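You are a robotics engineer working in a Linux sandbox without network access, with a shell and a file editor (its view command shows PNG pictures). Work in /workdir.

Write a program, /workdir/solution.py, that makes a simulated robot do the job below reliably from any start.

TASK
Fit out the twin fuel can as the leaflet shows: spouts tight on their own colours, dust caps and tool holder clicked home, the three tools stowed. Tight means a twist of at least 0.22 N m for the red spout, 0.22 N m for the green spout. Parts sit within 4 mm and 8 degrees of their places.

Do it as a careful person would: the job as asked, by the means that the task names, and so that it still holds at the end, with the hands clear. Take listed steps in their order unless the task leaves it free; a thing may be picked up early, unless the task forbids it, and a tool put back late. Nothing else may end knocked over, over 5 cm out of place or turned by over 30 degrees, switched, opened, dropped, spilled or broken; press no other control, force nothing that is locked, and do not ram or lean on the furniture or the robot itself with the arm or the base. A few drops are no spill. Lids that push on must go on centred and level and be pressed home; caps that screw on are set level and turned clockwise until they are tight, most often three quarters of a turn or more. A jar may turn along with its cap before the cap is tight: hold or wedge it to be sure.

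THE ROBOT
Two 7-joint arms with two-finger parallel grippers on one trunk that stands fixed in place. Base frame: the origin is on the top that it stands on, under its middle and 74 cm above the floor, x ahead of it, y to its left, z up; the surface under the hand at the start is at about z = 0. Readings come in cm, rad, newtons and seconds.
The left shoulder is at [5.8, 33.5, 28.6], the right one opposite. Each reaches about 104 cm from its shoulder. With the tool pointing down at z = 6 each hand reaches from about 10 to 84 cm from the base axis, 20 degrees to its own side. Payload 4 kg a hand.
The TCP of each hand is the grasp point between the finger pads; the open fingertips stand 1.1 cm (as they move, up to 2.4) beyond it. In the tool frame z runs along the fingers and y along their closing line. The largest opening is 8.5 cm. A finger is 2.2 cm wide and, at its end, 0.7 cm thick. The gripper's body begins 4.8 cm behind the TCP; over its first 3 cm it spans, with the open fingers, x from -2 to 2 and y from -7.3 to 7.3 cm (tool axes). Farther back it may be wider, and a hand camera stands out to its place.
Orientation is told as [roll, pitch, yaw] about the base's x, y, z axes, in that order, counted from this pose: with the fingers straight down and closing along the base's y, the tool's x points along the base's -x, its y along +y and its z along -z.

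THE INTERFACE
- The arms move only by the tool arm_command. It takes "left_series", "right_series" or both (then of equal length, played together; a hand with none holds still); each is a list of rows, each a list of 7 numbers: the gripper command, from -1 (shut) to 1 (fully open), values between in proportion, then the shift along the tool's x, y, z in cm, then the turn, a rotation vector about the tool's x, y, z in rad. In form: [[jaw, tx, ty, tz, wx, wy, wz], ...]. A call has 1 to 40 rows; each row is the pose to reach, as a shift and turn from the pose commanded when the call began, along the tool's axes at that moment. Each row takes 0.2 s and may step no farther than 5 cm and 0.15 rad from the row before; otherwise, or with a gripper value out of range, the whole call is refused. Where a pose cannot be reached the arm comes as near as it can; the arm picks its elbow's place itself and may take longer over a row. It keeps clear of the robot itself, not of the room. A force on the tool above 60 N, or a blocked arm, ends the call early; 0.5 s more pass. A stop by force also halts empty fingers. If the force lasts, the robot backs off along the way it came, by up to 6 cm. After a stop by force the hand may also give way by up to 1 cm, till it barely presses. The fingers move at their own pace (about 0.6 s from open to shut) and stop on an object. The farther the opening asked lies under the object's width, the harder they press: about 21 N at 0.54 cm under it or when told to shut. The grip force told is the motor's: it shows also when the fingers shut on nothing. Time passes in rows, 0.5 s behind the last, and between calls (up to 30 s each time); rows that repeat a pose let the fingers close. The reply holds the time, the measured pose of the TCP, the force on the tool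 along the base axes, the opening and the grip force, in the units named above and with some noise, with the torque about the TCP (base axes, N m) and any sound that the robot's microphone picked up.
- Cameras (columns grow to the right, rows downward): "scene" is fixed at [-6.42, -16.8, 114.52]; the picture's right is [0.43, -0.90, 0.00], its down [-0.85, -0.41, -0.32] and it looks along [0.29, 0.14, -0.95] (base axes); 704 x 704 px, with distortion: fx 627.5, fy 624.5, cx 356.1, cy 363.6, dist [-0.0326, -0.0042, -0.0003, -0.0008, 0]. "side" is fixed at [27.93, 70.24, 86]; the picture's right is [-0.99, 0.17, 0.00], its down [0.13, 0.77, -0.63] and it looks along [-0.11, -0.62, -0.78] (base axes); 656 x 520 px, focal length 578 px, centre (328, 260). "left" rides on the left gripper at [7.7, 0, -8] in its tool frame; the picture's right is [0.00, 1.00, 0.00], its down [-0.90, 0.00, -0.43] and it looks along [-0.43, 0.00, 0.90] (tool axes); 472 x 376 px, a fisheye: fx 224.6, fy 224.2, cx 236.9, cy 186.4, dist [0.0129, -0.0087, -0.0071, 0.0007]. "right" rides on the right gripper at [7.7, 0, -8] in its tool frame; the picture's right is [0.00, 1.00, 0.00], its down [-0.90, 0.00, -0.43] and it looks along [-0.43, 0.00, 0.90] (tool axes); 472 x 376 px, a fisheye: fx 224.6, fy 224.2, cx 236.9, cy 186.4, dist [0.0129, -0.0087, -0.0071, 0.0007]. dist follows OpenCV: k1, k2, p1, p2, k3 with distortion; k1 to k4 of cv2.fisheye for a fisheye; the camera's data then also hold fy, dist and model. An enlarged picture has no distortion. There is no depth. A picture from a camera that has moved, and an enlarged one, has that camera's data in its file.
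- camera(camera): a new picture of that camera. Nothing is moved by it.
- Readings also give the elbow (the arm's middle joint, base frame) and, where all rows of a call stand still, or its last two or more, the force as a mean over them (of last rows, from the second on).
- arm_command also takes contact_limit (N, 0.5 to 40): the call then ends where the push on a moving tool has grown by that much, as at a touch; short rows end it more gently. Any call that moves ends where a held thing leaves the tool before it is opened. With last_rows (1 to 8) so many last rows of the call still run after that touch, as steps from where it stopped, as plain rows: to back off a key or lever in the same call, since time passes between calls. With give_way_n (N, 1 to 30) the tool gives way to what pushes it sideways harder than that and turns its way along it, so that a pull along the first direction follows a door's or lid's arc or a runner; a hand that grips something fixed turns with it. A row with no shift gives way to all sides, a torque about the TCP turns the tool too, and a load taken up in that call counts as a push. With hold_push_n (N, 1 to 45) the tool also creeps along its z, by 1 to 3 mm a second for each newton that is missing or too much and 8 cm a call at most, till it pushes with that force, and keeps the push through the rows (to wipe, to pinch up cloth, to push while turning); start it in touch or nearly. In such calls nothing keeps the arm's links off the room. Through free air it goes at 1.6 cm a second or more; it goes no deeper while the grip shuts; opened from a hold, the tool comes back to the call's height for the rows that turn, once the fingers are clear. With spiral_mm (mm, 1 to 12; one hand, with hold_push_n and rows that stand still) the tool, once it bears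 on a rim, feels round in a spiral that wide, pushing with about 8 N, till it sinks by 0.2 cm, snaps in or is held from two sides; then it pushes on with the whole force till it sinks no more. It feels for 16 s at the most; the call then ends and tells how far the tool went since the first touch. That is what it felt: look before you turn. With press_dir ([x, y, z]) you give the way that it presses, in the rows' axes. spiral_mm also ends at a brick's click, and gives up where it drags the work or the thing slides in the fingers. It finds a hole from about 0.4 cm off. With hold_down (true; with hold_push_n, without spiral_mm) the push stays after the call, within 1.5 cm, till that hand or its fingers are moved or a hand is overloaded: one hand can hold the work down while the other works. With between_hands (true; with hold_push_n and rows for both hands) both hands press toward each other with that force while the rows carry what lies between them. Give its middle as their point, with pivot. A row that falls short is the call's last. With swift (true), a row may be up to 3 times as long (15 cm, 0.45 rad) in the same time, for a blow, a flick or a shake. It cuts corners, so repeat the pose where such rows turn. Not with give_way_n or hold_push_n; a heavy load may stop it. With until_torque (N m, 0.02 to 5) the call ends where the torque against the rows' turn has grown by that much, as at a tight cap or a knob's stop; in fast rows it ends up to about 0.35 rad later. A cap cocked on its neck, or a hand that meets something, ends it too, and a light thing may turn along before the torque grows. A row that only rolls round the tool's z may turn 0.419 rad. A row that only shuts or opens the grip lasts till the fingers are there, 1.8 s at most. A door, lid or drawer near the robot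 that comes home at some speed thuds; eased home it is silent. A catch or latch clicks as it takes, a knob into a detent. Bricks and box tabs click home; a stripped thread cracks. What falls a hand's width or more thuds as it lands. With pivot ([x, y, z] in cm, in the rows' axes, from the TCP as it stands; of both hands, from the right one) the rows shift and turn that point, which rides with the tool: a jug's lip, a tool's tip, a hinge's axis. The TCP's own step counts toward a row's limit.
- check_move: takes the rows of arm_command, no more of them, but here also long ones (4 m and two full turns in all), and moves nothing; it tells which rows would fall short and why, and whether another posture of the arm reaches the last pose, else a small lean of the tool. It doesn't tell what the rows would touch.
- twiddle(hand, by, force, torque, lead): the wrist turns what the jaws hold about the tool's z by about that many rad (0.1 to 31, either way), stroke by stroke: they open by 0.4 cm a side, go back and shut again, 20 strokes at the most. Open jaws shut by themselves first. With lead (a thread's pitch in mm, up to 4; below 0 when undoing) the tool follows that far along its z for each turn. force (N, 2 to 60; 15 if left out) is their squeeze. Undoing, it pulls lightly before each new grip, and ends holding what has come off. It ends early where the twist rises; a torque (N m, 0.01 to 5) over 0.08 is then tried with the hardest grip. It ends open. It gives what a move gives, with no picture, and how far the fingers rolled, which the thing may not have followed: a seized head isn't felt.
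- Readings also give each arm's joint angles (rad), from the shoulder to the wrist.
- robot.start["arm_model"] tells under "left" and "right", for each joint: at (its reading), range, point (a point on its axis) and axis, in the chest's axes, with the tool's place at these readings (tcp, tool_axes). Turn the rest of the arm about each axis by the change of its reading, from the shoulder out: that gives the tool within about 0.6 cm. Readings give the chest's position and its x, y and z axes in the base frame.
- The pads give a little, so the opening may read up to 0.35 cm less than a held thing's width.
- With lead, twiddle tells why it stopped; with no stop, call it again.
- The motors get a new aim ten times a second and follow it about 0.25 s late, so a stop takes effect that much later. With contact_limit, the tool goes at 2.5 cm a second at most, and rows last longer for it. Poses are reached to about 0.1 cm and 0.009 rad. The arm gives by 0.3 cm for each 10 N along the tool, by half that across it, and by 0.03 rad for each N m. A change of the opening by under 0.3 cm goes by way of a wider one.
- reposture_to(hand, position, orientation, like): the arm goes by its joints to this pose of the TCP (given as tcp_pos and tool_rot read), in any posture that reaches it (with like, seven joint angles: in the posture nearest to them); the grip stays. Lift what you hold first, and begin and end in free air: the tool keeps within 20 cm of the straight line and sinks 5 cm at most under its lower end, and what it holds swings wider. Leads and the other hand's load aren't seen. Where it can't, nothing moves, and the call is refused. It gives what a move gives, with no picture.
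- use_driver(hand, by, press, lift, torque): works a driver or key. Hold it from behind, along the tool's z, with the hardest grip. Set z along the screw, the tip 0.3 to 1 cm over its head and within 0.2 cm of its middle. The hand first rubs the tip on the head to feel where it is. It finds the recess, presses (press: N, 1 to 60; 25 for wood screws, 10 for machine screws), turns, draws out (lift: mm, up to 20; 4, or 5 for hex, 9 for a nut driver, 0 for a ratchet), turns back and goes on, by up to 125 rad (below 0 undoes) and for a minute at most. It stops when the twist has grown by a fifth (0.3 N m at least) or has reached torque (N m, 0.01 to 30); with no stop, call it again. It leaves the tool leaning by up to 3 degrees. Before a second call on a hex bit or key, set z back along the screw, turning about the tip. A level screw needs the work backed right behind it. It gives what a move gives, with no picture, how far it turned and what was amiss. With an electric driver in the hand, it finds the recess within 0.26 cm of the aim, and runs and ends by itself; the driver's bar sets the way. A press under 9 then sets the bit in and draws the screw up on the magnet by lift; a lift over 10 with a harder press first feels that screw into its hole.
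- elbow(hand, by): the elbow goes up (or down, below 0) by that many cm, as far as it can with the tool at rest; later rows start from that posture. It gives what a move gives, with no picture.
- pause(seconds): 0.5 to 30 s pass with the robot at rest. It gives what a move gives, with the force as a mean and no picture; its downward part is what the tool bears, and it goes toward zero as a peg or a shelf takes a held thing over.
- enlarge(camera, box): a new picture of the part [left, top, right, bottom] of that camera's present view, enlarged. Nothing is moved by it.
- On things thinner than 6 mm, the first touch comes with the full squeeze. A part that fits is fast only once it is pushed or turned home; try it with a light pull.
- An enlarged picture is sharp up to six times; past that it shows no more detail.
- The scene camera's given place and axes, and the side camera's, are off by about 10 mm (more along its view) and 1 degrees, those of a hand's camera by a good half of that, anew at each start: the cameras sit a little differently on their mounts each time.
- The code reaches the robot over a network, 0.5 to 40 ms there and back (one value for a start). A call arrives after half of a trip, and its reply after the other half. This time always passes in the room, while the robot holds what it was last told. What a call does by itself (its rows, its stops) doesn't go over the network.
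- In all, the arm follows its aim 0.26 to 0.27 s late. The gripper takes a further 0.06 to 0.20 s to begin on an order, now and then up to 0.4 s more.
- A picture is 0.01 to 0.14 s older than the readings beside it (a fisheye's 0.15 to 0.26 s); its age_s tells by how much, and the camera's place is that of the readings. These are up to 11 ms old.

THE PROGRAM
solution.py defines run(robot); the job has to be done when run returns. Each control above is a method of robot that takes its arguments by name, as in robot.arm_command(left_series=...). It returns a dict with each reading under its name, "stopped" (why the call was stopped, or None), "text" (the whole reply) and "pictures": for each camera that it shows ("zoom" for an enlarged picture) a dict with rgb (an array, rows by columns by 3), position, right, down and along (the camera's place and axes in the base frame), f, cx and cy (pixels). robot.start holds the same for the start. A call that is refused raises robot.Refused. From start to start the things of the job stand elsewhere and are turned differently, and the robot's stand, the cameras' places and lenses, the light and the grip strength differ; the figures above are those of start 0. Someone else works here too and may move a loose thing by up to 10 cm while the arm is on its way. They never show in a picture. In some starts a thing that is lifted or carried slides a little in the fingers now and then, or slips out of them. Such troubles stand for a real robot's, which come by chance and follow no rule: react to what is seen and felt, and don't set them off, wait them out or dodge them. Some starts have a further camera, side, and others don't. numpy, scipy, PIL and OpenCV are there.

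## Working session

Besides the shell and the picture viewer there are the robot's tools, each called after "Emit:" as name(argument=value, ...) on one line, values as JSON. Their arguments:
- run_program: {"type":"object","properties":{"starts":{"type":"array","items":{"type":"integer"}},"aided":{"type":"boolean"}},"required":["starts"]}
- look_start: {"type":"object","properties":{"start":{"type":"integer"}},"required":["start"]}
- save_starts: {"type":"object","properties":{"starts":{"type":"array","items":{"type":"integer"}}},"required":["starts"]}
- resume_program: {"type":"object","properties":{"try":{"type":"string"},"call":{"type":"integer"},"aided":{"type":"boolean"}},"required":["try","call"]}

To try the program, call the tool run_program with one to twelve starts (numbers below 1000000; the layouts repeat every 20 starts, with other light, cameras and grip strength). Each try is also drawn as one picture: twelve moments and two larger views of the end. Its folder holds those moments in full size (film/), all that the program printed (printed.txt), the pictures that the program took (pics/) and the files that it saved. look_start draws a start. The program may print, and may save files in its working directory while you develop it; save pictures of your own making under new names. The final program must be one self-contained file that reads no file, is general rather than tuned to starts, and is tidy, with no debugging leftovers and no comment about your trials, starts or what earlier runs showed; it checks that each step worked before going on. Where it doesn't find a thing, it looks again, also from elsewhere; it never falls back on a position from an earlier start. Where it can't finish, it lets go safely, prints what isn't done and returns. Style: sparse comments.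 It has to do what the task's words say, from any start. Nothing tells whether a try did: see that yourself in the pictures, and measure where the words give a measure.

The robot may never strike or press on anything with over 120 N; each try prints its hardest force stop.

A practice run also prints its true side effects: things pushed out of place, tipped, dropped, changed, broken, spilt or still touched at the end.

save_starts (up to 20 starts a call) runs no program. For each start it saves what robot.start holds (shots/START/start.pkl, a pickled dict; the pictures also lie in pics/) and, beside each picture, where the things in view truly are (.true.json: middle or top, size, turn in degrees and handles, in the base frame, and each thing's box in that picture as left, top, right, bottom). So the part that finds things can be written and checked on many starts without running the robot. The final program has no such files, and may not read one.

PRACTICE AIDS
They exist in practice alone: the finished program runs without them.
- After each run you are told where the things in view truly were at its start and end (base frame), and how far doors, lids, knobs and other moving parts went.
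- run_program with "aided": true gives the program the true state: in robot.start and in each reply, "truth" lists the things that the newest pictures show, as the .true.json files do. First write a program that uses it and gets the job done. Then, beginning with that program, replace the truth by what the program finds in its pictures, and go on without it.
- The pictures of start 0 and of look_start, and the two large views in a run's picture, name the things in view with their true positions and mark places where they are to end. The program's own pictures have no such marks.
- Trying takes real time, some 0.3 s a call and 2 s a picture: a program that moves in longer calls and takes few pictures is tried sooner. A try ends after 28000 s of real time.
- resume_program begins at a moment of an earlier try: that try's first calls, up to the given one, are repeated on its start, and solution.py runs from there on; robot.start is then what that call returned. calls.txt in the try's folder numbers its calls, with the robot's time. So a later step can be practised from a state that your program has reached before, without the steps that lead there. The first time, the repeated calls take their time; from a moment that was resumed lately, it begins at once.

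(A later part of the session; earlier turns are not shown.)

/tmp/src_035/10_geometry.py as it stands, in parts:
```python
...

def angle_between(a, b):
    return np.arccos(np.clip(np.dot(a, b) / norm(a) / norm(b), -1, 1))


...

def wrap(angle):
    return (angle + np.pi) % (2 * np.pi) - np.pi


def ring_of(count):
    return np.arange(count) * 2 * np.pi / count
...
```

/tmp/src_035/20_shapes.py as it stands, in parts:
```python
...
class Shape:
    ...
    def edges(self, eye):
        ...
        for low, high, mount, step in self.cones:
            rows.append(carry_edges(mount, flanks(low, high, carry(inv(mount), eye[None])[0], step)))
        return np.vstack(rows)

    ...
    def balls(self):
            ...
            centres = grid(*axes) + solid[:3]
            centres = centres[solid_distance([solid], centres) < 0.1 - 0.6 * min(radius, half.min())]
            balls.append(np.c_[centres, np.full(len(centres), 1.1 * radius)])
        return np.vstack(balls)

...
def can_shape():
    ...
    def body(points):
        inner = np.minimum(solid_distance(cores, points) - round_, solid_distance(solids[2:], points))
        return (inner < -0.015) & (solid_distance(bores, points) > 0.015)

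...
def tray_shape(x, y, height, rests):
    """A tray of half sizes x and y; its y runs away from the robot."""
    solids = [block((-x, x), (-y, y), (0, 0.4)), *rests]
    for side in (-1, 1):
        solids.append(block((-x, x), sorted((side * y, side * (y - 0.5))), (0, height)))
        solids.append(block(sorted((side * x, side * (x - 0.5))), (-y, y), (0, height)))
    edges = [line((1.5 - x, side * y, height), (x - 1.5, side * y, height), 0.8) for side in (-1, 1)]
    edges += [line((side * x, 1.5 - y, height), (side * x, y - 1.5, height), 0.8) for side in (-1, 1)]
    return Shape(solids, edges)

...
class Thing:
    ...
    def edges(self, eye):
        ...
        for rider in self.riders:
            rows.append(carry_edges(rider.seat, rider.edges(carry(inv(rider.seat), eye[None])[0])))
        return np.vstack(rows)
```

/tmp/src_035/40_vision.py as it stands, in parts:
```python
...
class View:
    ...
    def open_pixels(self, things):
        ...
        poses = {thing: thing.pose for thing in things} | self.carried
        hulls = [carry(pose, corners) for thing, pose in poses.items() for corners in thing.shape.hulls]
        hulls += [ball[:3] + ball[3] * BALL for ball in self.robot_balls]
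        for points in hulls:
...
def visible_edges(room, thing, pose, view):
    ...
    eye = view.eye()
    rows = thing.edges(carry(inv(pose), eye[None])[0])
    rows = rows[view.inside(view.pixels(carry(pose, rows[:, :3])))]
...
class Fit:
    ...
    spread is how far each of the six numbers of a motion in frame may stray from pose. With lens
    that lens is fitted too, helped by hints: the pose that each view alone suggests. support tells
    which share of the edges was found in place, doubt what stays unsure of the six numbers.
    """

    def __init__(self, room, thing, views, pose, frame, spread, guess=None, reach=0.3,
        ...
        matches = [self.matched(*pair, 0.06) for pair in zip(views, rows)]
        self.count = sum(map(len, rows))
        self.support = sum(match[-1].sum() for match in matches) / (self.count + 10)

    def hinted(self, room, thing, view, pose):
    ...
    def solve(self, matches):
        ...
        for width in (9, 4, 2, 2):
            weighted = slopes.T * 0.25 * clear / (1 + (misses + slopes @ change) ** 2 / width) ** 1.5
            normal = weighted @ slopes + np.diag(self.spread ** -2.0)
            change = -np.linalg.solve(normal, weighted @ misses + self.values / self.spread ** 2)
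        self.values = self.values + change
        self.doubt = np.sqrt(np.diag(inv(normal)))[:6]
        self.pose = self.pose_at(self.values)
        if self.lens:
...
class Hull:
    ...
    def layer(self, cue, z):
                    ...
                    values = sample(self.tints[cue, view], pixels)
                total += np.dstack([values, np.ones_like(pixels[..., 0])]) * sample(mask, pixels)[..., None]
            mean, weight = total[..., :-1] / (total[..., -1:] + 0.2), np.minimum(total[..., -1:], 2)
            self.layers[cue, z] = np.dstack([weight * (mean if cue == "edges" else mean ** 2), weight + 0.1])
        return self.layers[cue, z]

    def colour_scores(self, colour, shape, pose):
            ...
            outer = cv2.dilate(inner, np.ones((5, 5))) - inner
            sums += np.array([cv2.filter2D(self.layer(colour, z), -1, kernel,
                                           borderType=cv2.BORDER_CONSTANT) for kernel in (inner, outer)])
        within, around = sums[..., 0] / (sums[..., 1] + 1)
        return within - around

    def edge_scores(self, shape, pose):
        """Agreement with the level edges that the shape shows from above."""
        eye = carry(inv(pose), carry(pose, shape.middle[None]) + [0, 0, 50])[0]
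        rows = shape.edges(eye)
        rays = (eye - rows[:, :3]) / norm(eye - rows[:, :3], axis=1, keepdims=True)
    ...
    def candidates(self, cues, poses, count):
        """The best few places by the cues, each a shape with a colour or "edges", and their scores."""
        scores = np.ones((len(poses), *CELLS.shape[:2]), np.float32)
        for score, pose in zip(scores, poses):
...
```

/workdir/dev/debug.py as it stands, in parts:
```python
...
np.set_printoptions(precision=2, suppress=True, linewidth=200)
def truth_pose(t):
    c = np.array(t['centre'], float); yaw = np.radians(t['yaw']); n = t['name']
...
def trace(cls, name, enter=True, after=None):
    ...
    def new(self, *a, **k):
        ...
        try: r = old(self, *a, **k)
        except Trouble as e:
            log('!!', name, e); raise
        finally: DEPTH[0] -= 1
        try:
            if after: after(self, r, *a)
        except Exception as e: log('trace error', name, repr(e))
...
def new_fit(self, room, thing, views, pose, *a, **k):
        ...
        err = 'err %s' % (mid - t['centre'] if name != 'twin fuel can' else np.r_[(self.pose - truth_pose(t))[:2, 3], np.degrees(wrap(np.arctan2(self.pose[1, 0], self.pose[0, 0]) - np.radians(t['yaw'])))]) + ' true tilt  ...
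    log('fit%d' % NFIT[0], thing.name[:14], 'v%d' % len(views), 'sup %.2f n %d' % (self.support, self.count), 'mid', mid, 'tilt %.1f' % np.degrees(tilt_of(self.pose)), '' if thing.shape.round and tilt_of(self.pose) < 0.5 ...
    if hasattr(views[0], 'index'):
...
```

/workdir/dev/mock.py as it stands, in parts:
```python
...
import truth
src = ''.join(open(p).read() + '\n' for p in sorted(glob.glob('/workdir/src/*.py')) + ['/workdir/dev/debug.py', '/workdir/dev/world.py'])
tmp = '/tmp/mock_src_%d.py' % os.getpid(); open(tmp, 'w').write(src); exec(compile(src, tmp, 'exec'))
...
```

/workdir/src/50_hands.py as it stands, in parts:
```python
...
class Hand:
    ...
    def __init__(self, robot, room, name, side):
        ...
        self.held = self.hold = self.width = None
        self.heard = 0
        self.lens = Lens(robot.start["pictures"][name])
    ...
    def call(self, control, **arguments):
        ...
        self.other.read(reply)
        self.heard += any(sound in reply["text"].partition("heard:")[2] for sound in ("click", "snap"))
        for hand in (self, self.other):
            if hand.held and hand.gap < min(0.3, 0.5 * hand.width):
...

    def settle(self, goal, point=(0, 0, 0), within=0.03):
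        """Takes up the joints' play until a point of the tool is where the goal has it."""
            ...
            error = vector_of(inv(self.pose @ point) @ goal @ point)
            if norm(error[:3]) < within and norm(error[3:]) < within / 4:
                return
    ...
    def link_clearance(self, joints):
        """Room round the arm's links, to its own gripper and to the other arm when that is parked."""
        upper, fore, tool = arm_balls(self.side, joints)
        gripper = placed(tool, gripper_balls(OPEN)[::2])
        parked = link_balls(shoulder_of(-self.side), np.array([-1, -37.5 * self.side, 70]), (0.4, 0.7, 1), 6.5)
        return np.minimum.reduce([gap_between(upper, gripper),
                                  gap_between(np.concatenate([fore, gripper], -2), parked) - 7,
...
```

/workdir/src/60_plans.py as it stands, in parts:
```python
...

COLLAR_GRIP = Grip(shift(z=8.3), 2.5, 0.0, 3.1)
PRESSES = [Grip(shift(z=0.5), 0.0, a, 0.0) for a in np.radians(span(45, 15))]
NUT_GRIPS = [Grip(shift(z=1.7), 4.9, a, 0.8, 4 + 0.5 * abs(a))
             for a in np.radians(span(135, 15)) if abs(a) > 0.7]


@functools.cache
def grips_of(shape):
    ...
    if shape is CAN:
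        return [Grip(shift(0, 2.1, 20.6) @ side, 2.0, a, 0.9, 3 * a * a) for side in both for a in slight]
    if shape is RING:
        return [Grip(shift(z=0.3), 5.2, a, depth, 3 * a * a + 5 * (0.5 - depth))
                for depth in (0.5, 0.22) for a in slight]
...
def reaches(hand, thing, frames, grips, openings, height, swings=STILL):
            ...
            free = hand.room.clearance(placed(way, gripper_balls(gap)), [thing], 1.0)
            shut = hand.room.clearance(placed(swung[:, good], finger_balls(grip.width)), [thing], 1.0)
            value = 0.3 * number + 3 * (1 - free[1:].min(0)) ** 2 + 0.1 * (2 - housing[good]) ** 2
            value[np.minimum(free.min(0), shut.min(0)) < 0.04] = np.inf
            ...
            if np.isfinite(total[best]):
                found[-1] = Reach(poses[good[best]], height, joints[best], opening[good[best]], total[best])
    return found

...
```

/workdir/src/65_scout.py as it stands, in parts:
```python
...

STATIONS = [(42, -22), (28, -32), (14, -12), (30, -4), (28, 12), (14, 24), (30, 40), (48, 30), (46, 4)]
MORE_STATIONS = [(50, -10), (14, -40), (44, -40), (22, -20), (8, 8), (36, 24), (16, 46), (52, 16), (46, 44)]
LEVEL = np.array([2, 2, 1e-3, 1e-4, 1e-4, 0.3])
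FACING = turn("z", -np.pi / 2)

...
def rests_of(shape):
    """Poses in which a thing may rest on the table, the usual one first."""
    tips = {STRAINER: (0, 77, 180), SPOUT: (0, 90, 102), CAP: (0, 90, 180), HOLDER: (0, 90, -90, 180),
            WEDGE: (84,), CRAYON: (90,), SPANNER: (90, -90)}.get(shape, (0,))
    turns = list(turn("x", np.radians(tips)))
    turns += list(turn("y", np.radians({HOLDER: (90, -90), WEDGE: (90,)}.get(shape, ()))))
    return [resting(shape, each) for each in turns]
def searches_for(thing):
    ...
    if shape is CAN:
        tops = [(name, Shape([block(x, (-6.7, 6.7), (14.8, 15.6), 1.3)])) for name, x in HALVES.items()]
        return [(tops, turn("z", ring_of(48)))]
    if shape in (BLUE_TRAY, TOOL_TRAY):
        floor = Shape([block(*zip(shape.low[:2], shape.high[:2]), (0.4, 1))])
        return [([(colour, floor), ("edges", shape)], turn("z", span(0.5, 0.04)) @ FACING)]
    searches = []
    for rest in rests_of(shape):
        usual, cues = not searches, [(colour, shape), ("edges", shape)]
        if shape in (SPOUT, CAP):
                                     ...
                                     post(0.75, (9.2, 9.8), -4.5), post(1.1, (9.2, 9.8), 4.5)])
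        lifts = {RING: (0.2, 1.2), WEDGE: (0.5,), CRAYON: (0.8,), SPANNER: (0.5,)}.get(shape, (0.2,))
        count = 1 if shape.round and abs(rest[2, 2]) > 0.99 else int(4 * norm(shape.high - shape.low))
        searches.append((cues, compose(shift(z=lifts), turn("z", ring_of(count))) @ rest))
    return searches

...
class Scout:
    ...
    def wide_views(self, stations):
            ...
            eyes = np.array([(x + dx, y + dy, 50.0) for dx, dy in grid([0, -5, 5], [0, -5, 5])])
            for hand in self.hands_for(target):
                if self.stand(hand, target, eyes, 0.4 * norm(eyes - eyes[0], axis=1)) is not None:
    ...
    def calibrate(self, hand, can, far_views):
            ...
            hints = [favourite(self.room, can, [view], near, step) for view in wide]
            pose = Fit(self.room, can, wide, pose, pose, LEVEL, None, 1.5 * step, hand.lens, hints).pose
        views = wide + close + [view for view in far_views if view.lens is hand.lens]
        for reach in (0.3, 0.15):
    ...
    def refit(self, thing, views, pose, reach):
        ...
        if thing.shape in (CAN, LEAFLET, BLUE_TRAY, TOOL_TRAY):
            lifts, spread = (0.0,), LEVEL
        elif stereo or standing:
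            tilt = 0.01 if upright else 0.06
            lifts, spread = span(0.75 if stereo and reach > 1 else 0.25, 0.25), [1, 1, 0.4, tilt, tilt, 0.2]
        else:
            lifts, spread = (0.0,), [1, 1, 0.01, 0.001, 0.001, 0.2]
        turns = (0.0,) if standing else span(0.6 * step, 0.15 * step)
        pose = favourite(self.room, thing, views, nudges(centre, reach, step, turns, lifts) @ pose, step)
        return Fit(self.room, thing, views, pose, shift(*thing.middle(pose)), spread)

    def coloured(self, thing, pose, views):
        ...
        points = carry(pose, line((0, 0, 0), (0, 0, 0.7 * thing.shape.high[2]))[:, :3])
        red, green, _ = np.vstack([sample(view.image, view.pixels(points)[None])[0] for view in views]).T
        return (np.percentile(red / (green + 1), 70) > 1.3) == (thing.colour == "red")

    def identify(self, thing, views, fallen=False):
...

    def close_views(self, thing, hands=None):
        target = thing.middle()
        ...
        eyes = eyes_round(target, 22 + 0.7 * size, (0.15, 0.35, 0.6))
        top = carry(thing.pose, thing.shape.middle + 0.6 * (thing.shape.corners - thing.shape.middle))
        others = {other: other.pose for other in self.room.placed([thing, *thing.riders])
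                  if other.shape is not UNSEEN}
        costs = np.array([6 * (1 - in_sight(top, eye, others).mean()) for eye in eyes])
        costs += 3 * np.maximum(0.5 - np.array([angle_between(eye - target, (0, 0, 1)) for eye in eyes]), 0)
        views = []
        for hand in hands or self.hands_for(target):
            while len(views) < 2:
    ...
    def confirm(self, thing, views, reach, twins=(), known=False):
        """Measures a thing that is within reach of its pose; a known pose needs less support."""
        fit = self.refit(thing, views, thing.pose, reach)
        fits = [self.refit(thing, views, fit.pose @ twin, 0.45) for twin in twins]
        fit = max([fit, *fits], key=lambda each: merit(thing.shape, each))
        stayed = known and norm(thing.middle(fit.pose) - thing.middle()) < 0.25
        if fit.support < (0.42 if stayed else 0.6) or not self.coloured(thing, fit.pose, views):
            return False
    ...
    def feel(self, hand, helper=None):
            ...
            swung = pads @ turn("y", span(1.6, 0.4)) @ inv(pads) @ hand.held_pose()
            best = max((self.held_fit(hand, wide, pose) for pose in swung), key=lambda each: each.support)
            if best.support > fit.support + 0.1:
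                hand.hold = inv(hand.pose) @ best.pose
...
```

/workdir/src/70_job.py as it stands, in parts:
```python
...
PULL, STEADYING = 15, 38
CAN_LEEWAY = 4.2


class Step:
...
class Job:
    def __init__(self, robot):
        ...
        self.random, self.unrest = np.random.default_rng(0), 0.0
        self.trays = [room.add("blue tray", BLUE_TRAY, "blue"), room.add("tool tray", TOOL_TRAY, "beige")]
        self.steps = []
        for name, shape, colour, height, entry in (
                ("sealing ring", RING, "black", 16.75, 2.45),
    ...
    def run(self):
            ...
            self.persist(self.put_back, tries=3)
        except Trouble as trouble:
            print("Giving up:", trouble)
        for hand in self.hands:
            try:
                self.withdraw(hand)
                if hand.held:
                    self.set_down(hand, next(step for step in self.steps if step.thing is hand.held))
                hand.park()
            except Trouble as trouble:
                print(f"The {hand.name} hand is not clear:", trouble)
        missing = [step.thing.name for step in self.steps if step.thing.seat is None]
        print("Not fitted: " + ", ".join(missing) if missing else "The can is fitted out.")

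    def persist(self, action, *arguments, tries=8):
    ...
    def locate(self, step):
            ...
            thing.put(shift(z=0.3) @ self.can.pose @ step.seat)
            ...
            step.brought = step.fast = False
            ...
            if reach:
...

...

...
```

```bash
cd /workdir && python - <<'E'
def edit(name, *pairs):
    p = '/workdir/src/' + name; s = open(p).read()
    for a, b in pairs:
        assert s.count(a) == 1, (name, a, s.count(a))
        s = s.replace(a, b)
    open(p, 'w').write(s)

edit('10_geometry.py', ('''def wrap(angle):
    return (angle + np.pi) % (2 * np.pi) - np.pi


''', ''))
edit('20_shapes.py',
('''            rows.append(carry_edges(mount, flanks(low, high, carry(inv(mount), eye[None])[0], step)))
''', '''            rows.append(carry_edges(mount, flanks(low, high, within(mount, eye), step)))
'''),
('''            centres = centres[solid_distance([solid], centres) < 0.1 - 0.6 * min(radius, half.min())]
''', '''            depth = -solid_distance([solid], centres)
            centres = centres[depth > 0.6 * min(radius, half.min()) - 0.1]
'''),
('''        inner = np.minimum(solid_distance(cores, points) - round_, solid_distance(solids[2:], points))
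''', '''        tanks = solid_distance(cores, points) - round_
        inner = np.minimum(tanks, solid_distance(solids[2:], points))
'''),
('''    edges = [line((1.5 - x, side * y, height), (x - 1.5, side * y, height), 0.8) for side in (-1, 1)]
    edges += [line((side * x, 1.5 - y, height), (side * x, y - 1.5, height), 0.8) for side in (-1, 1)]
''', '''        edges.append(line((1.5 - x, side * y, height), (x - 1.5, side * y, height), 0.8))
        edges.append(line((side * x, 1.5 - y, height), (side * x, y - 1.5, height), 0.8))
'''),
('''    solids = [block((-x, x), (-y, y), (0, 0.4)), *rests]
''', '''    solids, edges = [block((-x, x), (-y, y), (0, 0.4)), *rests], []
'''),
('''rider.edges(carry(inv(rider.seat), eye[None])[0])''', '''rider.edges(within(rider.seat, eye))'''),
)
edit('10_geometry.py', ('''def angle_between(a, b):''', '''def within(pose, point):
    """The point in the pose's own frame."""
    return carry(inv(pose), point[None])[0]


def angle_between(a, b):'''))
edit('40_vision.py',
('''        hulls = [carry(pose, corners) for thing, pose in poses.items() for corners in thing.shape.hulls]
''', '''        hulls = [carry(pose, hull) for thing, pose in poses.items() for hull in thing.shape.hulls]
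'''),
('''thing.edges(carry(inv(pose), eye[None])[0])''', '''thing.edges(within(pose, eye))'''),
('''    that lens is fitted too, helped by hints: the pose that each view alone suggests. support tells
    which share of the edges was found in place, doubt what stays unsure of the six numbers.
''', '''    that lens is fitted too, helped by hints: the pose that each view alone suggests. support tells
    which share of the edges was found in place.
'''),
('''        self.count = sum(map(len, rows))
        self.support = sum(match[-1].sum() for match in matches) / (self.count + 10)
''', '''        self.support = sum(match[-1].sum() for match in matches) / (sum(map(len, rows)) + 10)
'''),
('''            weighted = slopes.T * 0.25 * clear / (1 + (misses + slopes @ change) ** 2 / width) ** 1.5
''', '''            remaining = misses + slopes @ change
            weighted = slopes.T * 0.25 * clear / (1 + remaining ** 2 / width) ** 1.5
'''),
('''        self.doubt = np.sqrt(np.diag(inv(normal)))[:6]
''', ''),
('''                total += np.dstack([values, np.ones_like(pixels[..., 0])]) * sample(mask, pixels)[..., None]
            mean, weight = total[..., :-1] / (total[..., -1:] + 0.2), np.minimum(total[..., -1:], 2)
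            self.layers[cue, z] = np.dstack([weight * (mean if cue == "edges" else mean ** 2), weight + 0.1])
''', '''                seen = sample(mask, pixels)
                total += np.dstack([np.atleast_3d(values) * seen[..., None], seen])
            mean, weight = total[..., :-1] / (total[..., -1:] + 0.2), np.minimum(total[..., -1:], 2)
            agreement = mean if cue == "edges" else mean ** 2
            self.layers[cue, z] = np.dstack([weight * agreement, weight + 0.1])
'''),
('''            sums += np.array([cv2.filter2D(self.layer(colour, z), -1, kernel,
                                           borderType=cv2.BORDER_CONSTANT) for kernel in (inner, outer)])
        within, around = sums[..., 0] / (sums[..., 1] + 1)
        return within - around
''', '''            layer = self.layer(colour, z)
            sums += np.array([cv2.filter2D(layer, -1, kernel, borderType=cv2.BORDER_CONSTANT)
                              for kernel in (inner, outer)])
        inside, around = sums[..., 0] / (sums[..., 1] + 1)
        return inside - around
'''),
('''        eye = carry(inv(pose), carry(pose, shape.middle[None]) + [0, 0, 50])[0]
''', '''        eye = shape.middle + 50 * pose[2, :3]
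'''),
('''        """The best few places by the cues, each a shape with a colour or "edges", and their scores."""
''', '''        """The best few places with their scores; a cue is a colour or "edges" with a shape."""
'''),
)
edit('50_hands.py',
('''        self.heard += any(sound in reply["text"].partition("heard:")[2] for sound in ("click", "snap"))
''', '''        sounds = reply["text"].partition("heard:")[2]
        self.clicks += "click" in sounds or "snap" in sounds
'''),
('self.heard = 0', 'self.clicks = 0'),
('''        """Room round the arm's links, to its own gripper and to the other arm when that is parked."""
''', '''        """Room round the arm's links, also to its own gripper and to the parked other arm."""
'''),
('''        parked = link_balls(shoulder_of(-self.side), np.array([-1, -37.5 * self.side, 70]), (0.4, 0.7, 1), 6.5)
''', '''        parked_elbow = np.array([-1, -37.5 * self.side, 70])
        parked = link_balls(shoulder_of(-self.side), parked_elbow, (0.4, 0.7, 1), 6.5)
'''),
('def settle(self, goal, point=(0, 0, 0), within=0.03):', 'def settle(self, goal, point=(0, 0, 0), tolerance=0.03):'),
('if norm(error[:3]) < within and norm(error[3:]) < within / 4:', 'if norm(error[:3]) < tolerance and norm(error[3:]) < tolerance / 4:'),
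)
edit('60_plans.py',
('''        return [Grip(shift(0, 2.1, 20.6) @ side, 2.0, a, 0.9, 3 * a * a) for side in both for a in slight]
''', '''        return [Grip(shift(0, 2.1, 20.6) @ side, 2.0, a, 0.9, 3 * a * a)
                for side in both for a in slight]
'''),
('''            shut = hand.room.clearance(placed(swung[:, good], finger_balls(grip.width)), [thing], 1.0)
''', '''            fingers = placed(swung[:, good], finger_balls(grip.width))
            shut = hand.room.clearance(fingers, [thing], 1.0)
'''),
('''                found[-1] = Reach(poses[good[best]], height, joints[best], opening[good[best]], total[best])
''', '''                frame = good[best]
                found[-1] = Reach(poses[frame], height, joints[best], opening[frame], total[best])
'''),
('''COLLAR_GRIP = Grip(shift(z=8.3), 2.5, 0.0, 3.1)
''', '''COLLAR_GRIP = Grip(shift(z=8.3), 2.5, 0.0, 3.1)
'''),
('''             for a in np.radians(span(135, 15)) if abs(a) > 0.7]
''', '''             for a in np.radians(span(135, 15)) if abs(a) > 0.7]
TIGHTENING_GRIPS = [*NUT_GRIPS, Grip(shift(z=8.3), 2.5, 0.0, 3.1, 20)]
'''),
)
edit('65_scout.py',
('''STATIONS = [(42, -22), (28, -32), (14, -12), (30, -4), (28, 12), (14, 24), (30, 40), (48, 30), (46, 4)]
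MORE_STATIONS = [(50, -10), (14, -40), (44, -40), (22, -20), (8, 8), (36, 24), (16, 46), (52, 16), (46, 44)]
LEVEL = np.array([2, 2, 1e-3, 1e-4, 1e-4, 0.3])
''', '''# Spots over which a hand's camera stands so that it sees the whole table
STATIONS = [(42, -22), (28, -32), (14, -12), (30, -4), (28, 12),
            (14, 24), (30, 40), (48, 30), (46, 4)]
MORE_STATIONS = [(50, -10), (14, -40), (44, -40), (22, -20), (8, 8),
                 (36, 24), (16, 46), (52, 16), (46, 44)]
LEVEL = np.array([2, 2, 1e-3, 1e-4, 1e-4, 0.3])
'''),
('''    tips = {STRAINER: (0, 77, 180), SPOUT: (0, 90, 102), CAP: (0, 90, 180), HOLDER: (0, 90, -90, 180),
            WEDGE: (84,), CRAYON: (90,), SPANNER: (90, -90)}.get(shape, (0,))
    turns = list(turn("x", np.radians(tips)))
''', '''    tips = {STRAINER: (0, 77, 180), SPOUT: (0, 90, 102), CAP: (0, 90, 180),
            HOLDER: (0, 90, -90, 180), WEDGE: (84,), CRAYON: (90,), SPANNER: (90, -90)}
    turns = list(turn("x", np.radians(tips.get(shape, (0,)))))
'''),
('''        tops = [(name, Shape([block(x, (-6.7, 6.7), (14.8, 15.6), 1.3)])) for name, x in HALVES.items()]
''', '''        tops = [(name, Shape([block(x, (-6.7, 6.7), (14.8, 15.6), 1.3)]))
                for name, x in HALVES.items()]
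'''),
('''        lifts = {RING: (0.2, 1.2), WEDGE: (0.5,), CRAYON: (0.8,), SPANNER: (0.5,)}.get(shape, (0.2,))
        count = 1 if shape.round and abs(rest[2, 2]) > 0.99 else int(4 * norm(shape.high - shape.low))
        searches.append((cues, compose(shift(z=lifts), turn("z", ring_of(count))) @ rest))
''', '''        standing = shape.round and abs(rest[2, 2]) > 0.99
        turns = turn("z", ring_of(1 if standing else int(4 * norm(shape.high - shape.low))))
        searches.append((cues, compose(shift(z=lifts.get(shape, (0.2,))), turns) @ rest))
'''),
('''    searches = []
    for rest''', '''    searches = []
    lifts = {RING: (0.2, 1.2), WEDGE: (0.5,), CRAYON: (0.8,), SPANNER: (0.5,)}
    for rest'''),
('''            pose = Fit(self.room, can, wide, pose, pose, LEVEL, None, 1.5 * step, hand.lens, hints).pose
''', '''            fit = Fit(self.room, can, wide, pose, pose, LEVEL, None, 1.5 * step, hand.lens, hints)
            pose = fit.pose
'''),
('''            lifts, spread = (0.0,), LEVEL
''', '''            lifts, spread = (0.0,), np.r_[LEVEL[:5], 0.03]
'''),
('''            lifts, spread = span(0.75 if stereo and reach > 1 else 0.25, 0.25), [1, 1, 0.4, tilt, tilt, 0.2]
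''', '''            lifts = span(0.75 if stereo and reach > 1 else 0.25, 0.25)
            spread = [1, 1, 0.4, tilt, tilt, 0.2]
'''),
('''        pose = favourite(self.room, thing, views, nudges(centre, reach, step, turns, lifts) @ pose, step)
''', '''        near = nudges(centre, reach, step, turns, lifts) @ pose
        pose = favourite(self.room, thing, views, near, step)
'''),
('''        red, green, _ = np.vstack([sample(view.image, view.pixels(points)[None])[0] for view in views]).T
''', '''        red, green, _ = np.vstack([sample(view.image, view.pixels(points)[None])[0]
                                   for view in views]).T
'''),
('''        top = carry(thing.pose, thing.shape.middle + 0.6 * (thing.shape.corners - thing.shape.middle))
''', '''        core = carry(thing.pose, 0.4 * thing.shape.middle + 0.6 * thing.shape.corners)
'''),
('''in_sight(top, eye, others)''', '''in_sight(core, eye, others)'''),
('''        costs += 3 * np.maximum(0.5 - np.array([angle_between(eye - target, (0, 0, 1)) for eye in eyes]), 0)
''', '''        costs += [3 * max(0.5 - angle_between(eye - target, (0, 0, 1)), 0) for eye in eyes]
'''),
('''    def close_views(self, thing, hands=None):''', '''    def close_views(self, thing):'''),
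('''for hand in hands or self.hands_for(target):''', '''for hand in self.hands_for(target):'''),
('''            best = max((self.held_fit(hand, wide, pose) for pose in swung), key=lambda each: each.support)
''', '''            fits = [self.held_fit(hand, wide, pose) for pose in swung]
            best = max(fits, key=lambda each: each.support)
'''),
('''        fit = self.refit(thing, views, thing.pose, reach)
        fits = [''', '''        fit = self.refit(thing, views, thing.pose, reach)
        if thing.shape is CAN and reach > 0.5:
            unmoved = self.refit(thing, views, thing.pose, 0.15)
            fit = unmoved if unmoved.support > fit.support - 0.015 else fit
        fits = ['''),
)
edit('70_job.py',
('''        self.trays = [room.add("blue tray", BLUE_TRAY, "blue"), room.add("tool tray", TOOL_TRAY, "beige")]
''', '''        self.trays = [room.add("blue tray", BLUE_TRAY, "blue"),
                      room.add("tool tray", TOOL_TRAY, "beige")]
'''),
('''        except Trouble as trouble:
            print("Giving up:", trouble)
        for hand in self.hands:
            try:
                self.withdraw(hand)
                if hand.held:
                    self.set_down(hand, next(step for step in self.steps if step.thing is hand.held))
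                hand.park()
            except Trouble as trouble:
                print(f"The {hand.name} hand is not clear:", trouble)
        missing = [step.thing.name for step in self.steps if step.thing.seat is None]
        print("Not fitted: " + ", ".join(missing) if missing else "The can is fitted out.")
''', '''        except Exception as error:
            print("Giving up:", error)
        for hand in self.hands:
            try:
                self.clear(hand)
            except Trouble as trouble:
                print(f"The {hand.name} hand is not clear:", trouble)
        missing = [step.thing.name for step in self.steps if step.thing.seat is None]
        print("Not fitted: " + ", ".join(missing) if missing else "The can is fitted out.")
'''),
('''            except Trouble as trouble:
                if not remaining:
                    raise
                print("Trying again:", trouble)
''', '''            except (Trouble, ValueError) as trouble:
                if not remaining:
                    raise
                print("Trying again:", trouble)

    def clear(self, hand):
        self.withdraw(hand)
        for step in self.steps:
            if step.thing is hand.held:
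                self.set_down(hand, step)
        hand.park()
'''),
('''        doubtful = step.attempts > 1 or step.brought or thing.shape in (HOLDER, WEDGE, CRAYON, SPANNER)
''', '''        doubtful = step.attempts > 1 or step.brought or thing.shape in TOOLS
'''),
('''CAN_LEEWAY = 4.2
''', '''CAN_LEEWAY = 4.2
TOOLS = (HOLDER, WEDGE, CRAYON, SPANNER)
'''),
('''        fit = Fit(self.room, thing, views, seat, shift(*thing.middle(seat)), np.repeat([0.25, 0.05], 3))
''', '''        spread = np.repeat([0.25, 0.05], 3)
        fit = Fit(self.room, thing, views, seat, shift(*thing.middle(seat)), spread)
'''),
('''        """Hands, grips and reaches for picking the thing up, the best first; failures vary the order."""
        grips, frames = grips or grips_of(thing.shape), spins_of(thing.shape, thing.pose)
        picks = [(hand, grip, reach) for hand in self.hands for grip, reach in
                 zip(grips, reaches(hand, thing, frames, grips, (2.0, 1.1), height, swings)) if reach]
''', '''        """Hands, grips and reaches to pick the thing up, best first; failures vary the order."""
        grips, frames = grips or grips_of(thing.shape), spins_of(thing.shape, thing.pose)
        picks = []
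        for hand in self.hands:
            found = reaches(hand, thing, frames, grips, (2.0, 1.1), height, swings)
            picks += [(hand, grip, reach) for grip, reach in zip(grips, found) if reach]
'''),
('''        options = [(grip.cost + way.cost + 2 * grip.lean ** 2, grip) for grip, way in ways.items() if way]
        for _, grip in sorted(options, key=lambda option: option[0])[:8]:
''', '''        costs = {grip: grip.cost + way.cost + 2 * grip.lean ** 2
                 for grip, way in ways.items() if way}
        for grip in sorted(costs, key=costs.get)[:8]:
'''),
('''        """How the hand can set the thing down on a free spot, in the first of the rests that works."""
''', '''        """How the hand can set the thing down on a free spot, in the first rest that works."""
'''),
('''            spins = spins_of(thing.shape, rest)[:2]
            frames = compose(shift(*spots.T) @ shift(z=slack), turn("z", ring_of(12)), np.array([rest, *spins]))
''', '''            spins = np.array([rest, *spins_of(thing.shape, rest)[:2]])
            frames = compose(shift(*spots.T) @ shift(z=slack), turn("z", ring_of(12)), spins)
'''),
('''        spots = spots[(np.abs(spots + PULL / (STEADYING - PULL) * (spots - pulled))[:, :2] < half - 1).all(1)]
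''', '''        resultants = spots + PULL / (STEADYING - PULL) * (spots - pulled)
        spots = spots[(np.abs(resultants[:, :2]) < half - 1).all(1)]
'''),
('''        balls = np.vstack([*arm_balls(hand.side, reach.joints)[:2], placed(reach.pose, HOUSING_BALLS),
                           placed(shift(z=6) @ reach.pose, np.vstack([PALM_BALLS, HOUSING_BALLS]))])
        arm = self.room.add("arm", Shape([post(r + 3, (z - r - 3, z + r + 3), x, y) for x, y, z, r in balls]))
        arm.put(np.eye(4))
''', '''        balls = np.vstack([*arm_balls(hand.side, reach.joints)[:2],
                           placed(reach.pose, HOUSING_BALLS),
                           placed(shift(z=6) @ reach.pose, np.vstack([PALM_BALLS, HOUSING_BALLS]))])
        posts = [post(r + 3, (z - r - 3, z + r + 3), x, y) for x, y, z, r in balls]
        arm = self.room.add("arm", Shape(posts), None, np.eye(4))
'''),
('''                self.insert(hand, step, 1.3 if step.thing.shape is SPOUT else max(0.9, 0.2 * step.entry))
''', '''                enough = 1.3 if step.thing.shape is SPOUT else max(0.9, 0.2 * step.entry)
                self.insert(hand, step, enough)
'''),
('''        """Straight down till the part is this far above its seat or touches; tells how far it is."""
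        hand.move(shift(z=height - self.height_of(hand, step)) @ hand.pose, 0.2, contact_limit=force)
''', '''        """Straight down till the part is this far above its seat or touches; tells how far."""
        goal = shift(z=height - self.height_of(hand, step)) @ hand.pose
        hand.move(goal, 0.2, contact_limit=force)
'''),
('''        """Down in small steps, each lined up anew; tells whether the part got past the mouth."""
        for height in step.entry + EASING:
            if height < enough or hand.move(self.aim(hand, step, height), 0.2, contact_limit=2.5):
''', '''        """Down in small steps, each lined up anew; tells whether the part got past the mouth."""
        for height in step.entry + EASING:
            if height < enough or hand.move(self.aim(hand, step, height), 0.2, contact_limit=2.5):
'''),
('''        hand.move(shift(z=step.entry + 1.2 - self.height_of(hand, step)) @ hand.pose, 0.3, contact_limit=4)
''', '''        goal = shift(z=step.entry + 1.2 - self.height_of(hand, step)) @ hand.pose
        hand.move(goal, 0.3, contact_limit=4)
'''),
('heard = hand.heard', 'clicks = hand.clicks'),
('hand.heard > heard', 'hand.clicks > clicks'),
('''        last_resort = Grip(shift(z=8.3), 2.5, 0.0, 3.1, 20)
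''', ''),
('[*NUT_GRIPS, last_resort]', 'TIGHTENING_GRIPS'),
)
p='/workdir/src/70_job.py'; s=open(p).read(); s=s.replace('within=','tolerance='); open(p,'w').write(s)
p='/workdir/dev/debug.py'; s=open(p).read()
s=s.replace("def truth_pose(t):","def wrap(a): return (a + np.pi) % (2 * np.pi) - np.pi\ndef truth_pose(t):").replace("'sup %.2f n %d' % (self.support, self.count)","'sup %.2f' % self.support")
open(p,'w').write(s)
E
awk 'length > 100 {print FILENAME": "FNR": "$0}' src/*.py; grep -n "within\|heard\|wrap(" src/*.py dev/mock.py dev/world.py | cut -c1-150
```

```text
src/70_job.py: 563:         return hand.send(steps, hold_push_n=force, press_dir=(-hand.pose[2, :3]).tolist(), **options)
src/10_geometry.py:80:def within(pose, point):
src/20_shapes.py:73:            rows.append(carry_edges(mount, flanks(low, high, within(mount, eye), step)))
src/20_shapes.py:276:            rows.append(carry_edges(rider.seat, rider.edges(within(rider.seat, eye))))
src/40_vision.py:166:    rows = thing.edges(within(pose, eye))
src/40_vision.py:195:    """The pose that the edges favour; all lie within sight of the middle one."""
src/40_vision.py:310:        """Agreement within the shape less that round it, with the pose shifted to each cell."""
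src/50_hands.py:34:        sounds = reply["text"].partition("heard:")[2]
src/65_scout.py:167:        """Fits a resting thing that is within reach of the pose."""
src/65_scout.py:252:        """Measures a thing that is within reach of its pose; a known pose needs less support."""
src/70_job.py:228:        """How the hand can bring the part to within a slack of its seat with each of the grips."""
dev/mock.py:50:        return s.reply(None, 'heard: click' if o.get('hold_push_n', 0) in (12, 18) else '')
```

```bash
cd /workdir && export OMP_NUM_THREADS=1 OPENBLAS_NUM_THREADS=1 && python - <<'E'
p='/workdir/src/70_job.py'; s=open(p).read()
a='''        return hand.send(steps, hold_push_n=force, press_dir=(-hand.pose[2, :3]).tolist(), **options)
'''
b='''        down = (-hand.pose[2, :3]).tolist()
        return hand.send(steps, hold_push_n=force, press_dir=down, **options)
'''
assert a in s; open(p,'w').write(s.replace(a,b))
p='/workdir/dev/debug.py'; s=open(p).read()
s=s.replace("        except Trouble as e:\n            log('!!', name, e); raise\n","        except Trouble as e:\n            log('!!', name, e); raise\n        except Exception:\n            log('BUG', traceback.format_exc()); raise\n")
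open(p,'w').write(s)
E
cat dev/mock.py; cat > /tmp/tid.py <<'E'
exec(open('/workdir/dev/off.py').read())
for run, n in (('035_start116', 146), ('035_start116', 187)):
    d = load_fit(run, n); job = d['job']; th = d['thing']; th.put(None)
    print(job.scout.identify(th, d['views'], True), th.name, th.middle(), d['truth'][0]['centre'])
d = load_fit('035_start103', 167); job = d['job']; print(job.scout.confirm(job.can, d['views'], 1.2), job.can.pose[:3, 3])
E
python /tmp/tid.py
```

```text
"""kinematic mock: checks the program's logic and its routes offline"""
import sys, glob, pickle, time, os
sys.path.insert(0, '/workdir/dev')
import truth
src = ''.join(open(p).read() + '\n' for p in sorted(glob.glob('/workdir/src/*.py')) + ['/workdir/dev/debug.py', '/workdir/dev/world.py'])
tmp = '/tmp/mock_src_%d.py' % os.getpid(); open(tmp, 'w').write(src); exec(compile(src, tmp, 'exec'))
class Mock:
    class Refused(Exception): pass
    def __init__(s, start):
        s.start = pickle.load(open(f'/workdir/shots/{start}/start.pkl', 'rb')); s.clock = 0
        s.q = {h: np.array(s.start[h + '_joint angles']) for h in ('left', 'right')}
        s.pose = {h: forward(s.side(h), s.q[h])[2] for h in s.q}; s.gap = {h: 8.5 for h in s.q}; s.turned = 0; s.twist = 0; s.worst = 9
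    def side(s, h): return 1 if h == 'left' else -1
    def reply(s, stopped=None, text=''):
        s.clock += 1; r = {'stopped': stopped, 'text': text, 'clock': s.clock}
        for h in s.q:
            r.update({h + '_tcp_pos': s.pose[h][:3, 3].tolist(), h + '_tool_rot': Rotation.from_matrix((s.pose[h] @ DOWN)[:3, :3]).as_euler('xyz'), h + '_joint angles': s.q[h], h + '_finger_gap': s.gap[h], h + '_contact_force': [0, 0, 0], h + '_torque': [0, 0, s.twist]})
        return r
    def pause(s, seconds): return s.reply()
    def reposture_to(s, hand, position, orientation, like):
        s.q[hand] = np.array(like); s.pose[hand] = forward(s.side(hand), s.q[hand])[2]; return s.reply()
    def ik(s, h, goal):
        q = s.q[h].copy()
        for _ in range(30):
            p = forward(s.side(h), q)[2]; e = vector_of(inv(p) @ goal) * [1, 1, 1, 20, 20, 20]
            if norm(e) < 0.01: break
            ps = forward(s.side(h), q + 1e-4 * np.eye(7))[2]
            J = np.array([vector_of(inv(p) @ x) for x in ps]).T / 1e-4 * np.array([1, 1, 1, 20, 20, 20])[:, None]
            W = np.diag([1, 1, 1, 1, 1, 1, 400.0] if norm(e[:5]) < 0.3 else np.ones(7))
            q = np.clip(q + W @ J.T @ np.linalg.solve(J @ W @ J.T + 0.5 * np.eye(6), e), JOINT_LOW, JOINT_HIGH)
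        s.q[h] = q; s.pose[h] = goal
        return norm(e) < 0.3
    def arm_command(s, left_series=None, right_series=None, **o):
        h = 'left' if left_series else 'right'; rows = np.array(left_series or right_series); assert len(rows) <= 40
        d = np.diff(np.vstack([np.zeros(7), rows]), axis=0)
        assert norm(d[:, 1:4], axis=1).max() <= 5 and (norm(d[:, 4:], axis=1).max() <= 0.15 or not rows[:, 1:6].any() and np.abs(d[:, 6]).max() < 0.419), d
        hand = s.job.hands[h == 'right']; p0 = s.pose[h]; jaw = rows[0, 0]
        s.twist = 0.45 * (o.get('hold_push_n') == 13 and rows[:, 4:].any())
        if jaw > -1: s.gap[h] = (jaw + 1) / 2 * 8.5
        elif not hand.held: s.gap[h] = s.width
        step = s.step
        for row in rows:
            goal = p0 @ motion(row[1:])
            if o.get('until_torque'):
                s.turned += 0.15
                if hand.held: goal = shift(z=-(hand.held_pose()[2, 3] - 17.4) * 0.5) @ goal
                if s.turned > 19: s.turned = 0; return s.reply('torque')
            if o.get('contact_limit') and hand.held is step.thing and (goal @ hand.hold)[2, 3] < step.seat[2, 3] + (0.9 if step.thing.shape is SPOUT else 0.05) < (p0 @ hand.hold)[2, 3] + 0.5: return s.reply('touch')
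            if not s.ik(h, goal): return s.reply(None, 'out of reach')
        return s.reply(None, 'heard: click' if o.get('hold_push_n', 0) in (12, 18) else '')
class FakeFit:
    def __init__(s, room, thing, views, pose, *a, **k): s.pose, s.support, s.count, s.doubt = pose, 0.9, 200, np.zeros(6)
def play(start):
    global SPY, Fit, favourite, LOG
    os.makedirs(f'/tmp/mock/{start}', exist_ok=True); os.chdir(f'/tmp/mock/{start}'); LOG = None
    m = Mock(start); SPY = Spy(m); job = m.job = Job(SPY); ts = truth.things(start); m.step = job.steps[0]
    real = Job(Mock(start)); set_truth(real, ts); where = {t.name: t.pose for t in real.room.things}
    Fit = FakeFit; favourite = lambda room, thing, views, poses, step: poses[len(poses) // 2]
    class V:
        lens = None
        def eye(self): return np.array([0, 0, 50.0])
    Hand.picture = lambda self, points: V()
    def identify(thing, views, *a): thing.put(where[thing.name]); return thing.pose is not None
    job.scout.identify = identify; job.scout.coloured = lambda *a: True
    def furniture(wall, leaflet, views):
        job.scout.stand(job.hands[0], np.array([66.0, 12, 20]), grid([40, 36], [12], [50])); wall.put(where['wall']); leaflet.put(where['leaflet'])
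        if os.environ.get('MORE'): job.scout.wide_views(MORE_STATIONS)
    job.scout.find_furniture = furniture
    for n in ('take', 'install'):
        def wrapped(*a, n=n, f=getattr(job, n)):
            if n == 'take': m.width = a[2].width
            else: m.step = a[0]
            return f(*a)
        setattr(job, n, wrapped)
    for t in ('blue tray',):
        if where[t] is None: where[t] = shift(where['sealing ring of the red side'][0, 3] + 8.9, (where['sealing ring of the red side'][1, 3] + where['sealing ring of the green side'][1, 3]) / 2, 0) @ FACING
    t0 = time.time(); print('---', start, flush=True); job.run(); print('   calls', SPY.n, '%.0f s' % (time.time() - t0), flush=True)
if __name__ == '__main__':
    for s in sys.argv[1:]: play(int(s))
True dust cap of the green side [46.57  2.94  0.93] [46.4, 3.0, 1.1]
True wedge [ 23.34 -31.04   2.13] [24.7, -31.1, 2.0]
True [33.12 -0.16 -0.  ]
```

```bash
cd /workdir && export OMP_NUM_THREADS=1 OPENBLAS_NUM_THREADS=1 && (timeout 500 python dev/mock.py 5 > /tmp/mk1.txt 2>&1 & timeout 500 python dev/mock.py 10 3 > /tmp/mk2.txt 2>&1; wait); tail -n 8 /tmp/mk1.txt /tmp/mk2.txt | cut -c1-250; cat dev/world.py | head -70
```

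```text
==> /tmp/mk1.txt <==
Trying again: the dust cap of the red side does not come off the blue tray
Trying again: the dust cap of the red side does not come off the blue tray
Trying again: the dust cap of the red side does not come off the blue tray
Trying again: the dust cap of the red side does not come off the blue tray
Trying again: the dust cap of the red side does not come off the blue tray
Giving up: the dust cap of the red side does not come off the blue tray
Not fitted: dust cap of the red side, dust cap of the green side, tool holder, wedge, crayon, spanner
   calls 869 52 s

==> /tmp/mk2.txt <==
--- 10
The can is fitted out.
   calls 616 51 s
--- 3
The can is fitted out.
   calls 627 48 s
def truth_pose(t):
    """dev only: model pose from a truth entry"""
    c = np.array(t['centre'], float); yaw = np.radians(t['yaw']); n = t['name']
    if n == 'twin fuel can': return shift(c[0], c[1], 0) @ turn('z', yaw) @ shift(0, 1.0, 0)
    if n == 'tool holder': return shift(*c) @ turn('z', yaw) @ shift(0, -0.45, -4.9)
    if n == 'pocket wedge': return shift(*c) @ turn('z', yaw) @ turn('x', np.radians(t['tilt'])) @ shift(z=-5.5)
    if n == 'timber crayon': return shift(*c) @ turn('z', yaw) @ turn('x', -np.radians(t['tilt'])) @ shift(z=-5.25)
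    if n == 'black plug spanner': return shift(*c) @ turn('z', yaw) @ turn('x', np.radians(t['tilt'])) @ shift(0.48, 0, -8.05)
    if 'tray' in n or 'leaflet' in n: return shift(c[0], c[1], 0) @ turn('z', yaw)
    return shift(c[0], c[1], c[2] - t['size'][2] / 2)
def match_truth(job):
    """name in truth -> things of the job"""
    S = [s.thing for s in job.steps]
    return {'twin fuel can': [job.can], 'sealing ring': S[0:2], 'neck strainer': S[2:4], 'red spout': [S[4]], 'green spout': [S[5]],
            'red dust cap': [S[6]], 'green dust cap': [S[7]], 'tool holder': [S[8]], 'pocket wedge': [S[9]], 'timber crayon': [S[10]],
            'black plug spanner': [S[11]], 'blue fittings tray': [job.trays[0]], 'beige tool tray': [job.trays[1]], 'fuel can leaflet': [job.leaflet]}
def set_truth(job, ts):
    m = {k: list(v) for k, v in match_truth(job).items()}
    for t in ts:
        if m.get(t['name']): m[t['name']].pop(0).put(truth_pose(t))
    wedge = job.steps[9].thing
    x = job.leaflet.pose[0, 3] + 11.9 if job.leaflet.pose is not None else round((wedge.middle()[0] + 40) / 5) * 5
    job.wall.put(shift(x, 0, 0) @ FACING)
    if job.trays[1].pose is None: job.trays[1].put(shift(*(wedge.middle()[:2] + [6.7, 6.7]), 0) @ FACING)
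    job.unseen.put(None)
```

```bash
cd /workdir && export OMP_NUM_THREADS=1 OPENBLAS_NUM_THREADS=1 && head -1 runs/035_start100/log.txt; tail -1 runs/035_start100/log.txt; cat dev/truth.py; python - <<'E'
import sys; sys.path.insert(0,'/workdir/dev'); import truth, numpy as np
short={'twin fuel can':'can','blue fittings tray':'bt','beige tool tray':'tt','fuel can leaflet':'lf','red dust cap':'rc','green dust cap':'gc','red spout':'rs','green spout':'gs'}
for s in range(20):
    ts=truth.things(s); d={t['name']:t for t in ts}
    print(s, ' '.join('%s(%.0f,%.0f%s)'%(v,*d[k]['centre'][:2], ',%.0f°'%d[k]['yaw'] if v in('can','bt','tt') else '') for k,v in short.items() if k in d))
print(sorted(set(t['name'] for s in range(20) for t in truth.things(s))))
E
```

```text
   0    0    0  begun 02:44:23 9456 2
1044 1650 3574  END cpu 375 MB 195
import json, glob, pickle, numpy as np
def things(s):
    out = {}
    for f in sorted(glob.glob(f'/workdir/shots/{s}/pics/*.true.json')):
        for t in json.load(open(f))['things']:
            out[(t['name'], tuple(t['centre']))] = t
    return list(out.values())
if __name__ == '__main__':
    ab = {'twin fuel can':'can','sealing ring':'ring','neck strainer':'str','pocket wedge':'wed','timber crayon':'cray','black plug spanner':'span','red spout':'Rs','green spout':'Gs','red dust cap':'Rc','green dust cap':'Gc','tool holder':'hold','blue fittings tray':'BT','beige tool tray':'TT','fuel can leaflet':'leaf'}
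    for s in range(20):
        T = sorted(things(s), key=lambda t: list(ab).index(t['name']) if t['name'] in ab else 99)
        print(s, ' '.join(f"{ab.get(t['name'],t['name'])}({t['centre'][0]:.0f},{t['centre'][1]:.0f}" + (f";{t['yaw']:.0f}" if ab.get(t['name']) in ('can','hold','BT','TT','wed','cray','span','leaf') else '') + ')' for t in T))
0 can(34,7,-89°) bt(30,34,-91°) tt(32,-23,-87°) lf(58,-33) rc(46,-4) gc(47,7) rs(14,13) gs(19,6)
1 can(33,1,30°) bt(37,28,-90°) tt(37,-30,-90°) lf(63,-38) rc(48,35) gc(62,22) rs(58,8) gs(55,37)
2 can(46,3,175°) bt(37,28,-90°) tt(37,-28,-92°) rc(51,16) gc(53,26) rs(46,29) gs(22,11)
3 can(34,0,115°) bt(27,28,-90°) lf(53,-38) rc(35,39) gc(26,24) rs(26,35) gs(15,12)
4 can(25,-1,97°) bt(27,28,-90°) tt(27,-30,-91°) lf(53,-36) rc(38,33) gc(44,-8) rs(52,24) gs(9,11)
5 can(24,11,33°) bt(37,38,-90°) tt(37,-20,-90°) rc(22,32) gc(56,13) rs(43,42) gs(65,36)
6 can(49,-10,-15°) bt(32,22,-90°) tt(32,-34,-89°) lf(58,-43) rc(50,29) gc(48,6) rs(49,21) gs(17,6)
7 can(51,4,-90°) bt(29,33,-85°) tt(32,-24,-90°) lf(57,-32) rc(34,1) gc(13,15) rs(49,36) gs(25,0)
8 can(46,9,137°) bt(37,38,-90°) tt(37,-20,-90°) lf(63,-28) rc(26,19) gc(55,32) rs(15,39) gs(48,37)
9 can(25,0,20°) bt(37,28,-90°) tt(37,-28,-91°) lf(63,-38) rc(55,21) gc(52,26) rs(55,36) gs(55,11)
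10 can(17,-0,-85°) bt(37,28,-90°) tt(37,-30,-90°) rc(45,25) gc(36,21) rs(58,10) gs(40,-1)
11 can(26,-5,-88°) tt(27,-36,-90°) lf(53,-43) rc(13,-2) gc(45,8) rs(37,20) gs(40,0)
12 can(53,6,87°) bt(32,32,-90°) tt(32,-24,-90°) lf(58,-33) rc(50,23) gc(44,45) rs(15,9) gs(25,16)
13 can(30,4,88°) bt(37,32,-90°) tt(37,-24,-90°) lf(63,-33) rc(45,12) gc(32,21) rs(55,33) gs(16,36)
14 can(40,-3,4°) bt(32,22,-90°) tt(32,-34,-90°) lf(58,-43) rc(4,23) gc(22,8) rs(52,17) gs(50,26)
15 can(30,5,-89°) bt(27,32,-90°) lf(53,-34) rc(29,44) gc(45,40) rs(43,18) gs(14,17)
16 can(32,4,-85°) bt(29,34,-92°) tt(32,-24,-90°) lf(58,-33) rc(44,12) gc(50,12) rs(17,18) gs(50,36)
17 can(37,12,-87°) bt(37,38,-90°) tt(36,-21,-90°) lf(63,-28) rc(24,20) gc(37,36) rs(41,44) gs(54,7)
18 can(20,1,-84°) bt(37,28,-90°) tt(37,-29,-88°) rc(43,10) gc(35,20) rs(62,27) gs(53,13)
19 can(40,-4,-79°) bt(36,23,-91°) tt(37,-35,-88°) rc(55,13) gc(62,21) rs(56,-7) gs(47,20)
['beige tool tray', 'black plug spanner', 'blue fittings tray', 'fuel can leaflet', 'green dust cap', 'green spout', 'neck strainer', 'pocket wedge', 'red dust cap', 'red spout', 'sealing ring', 'timber crayon', 'tool holder', 'twin fuel can']
```

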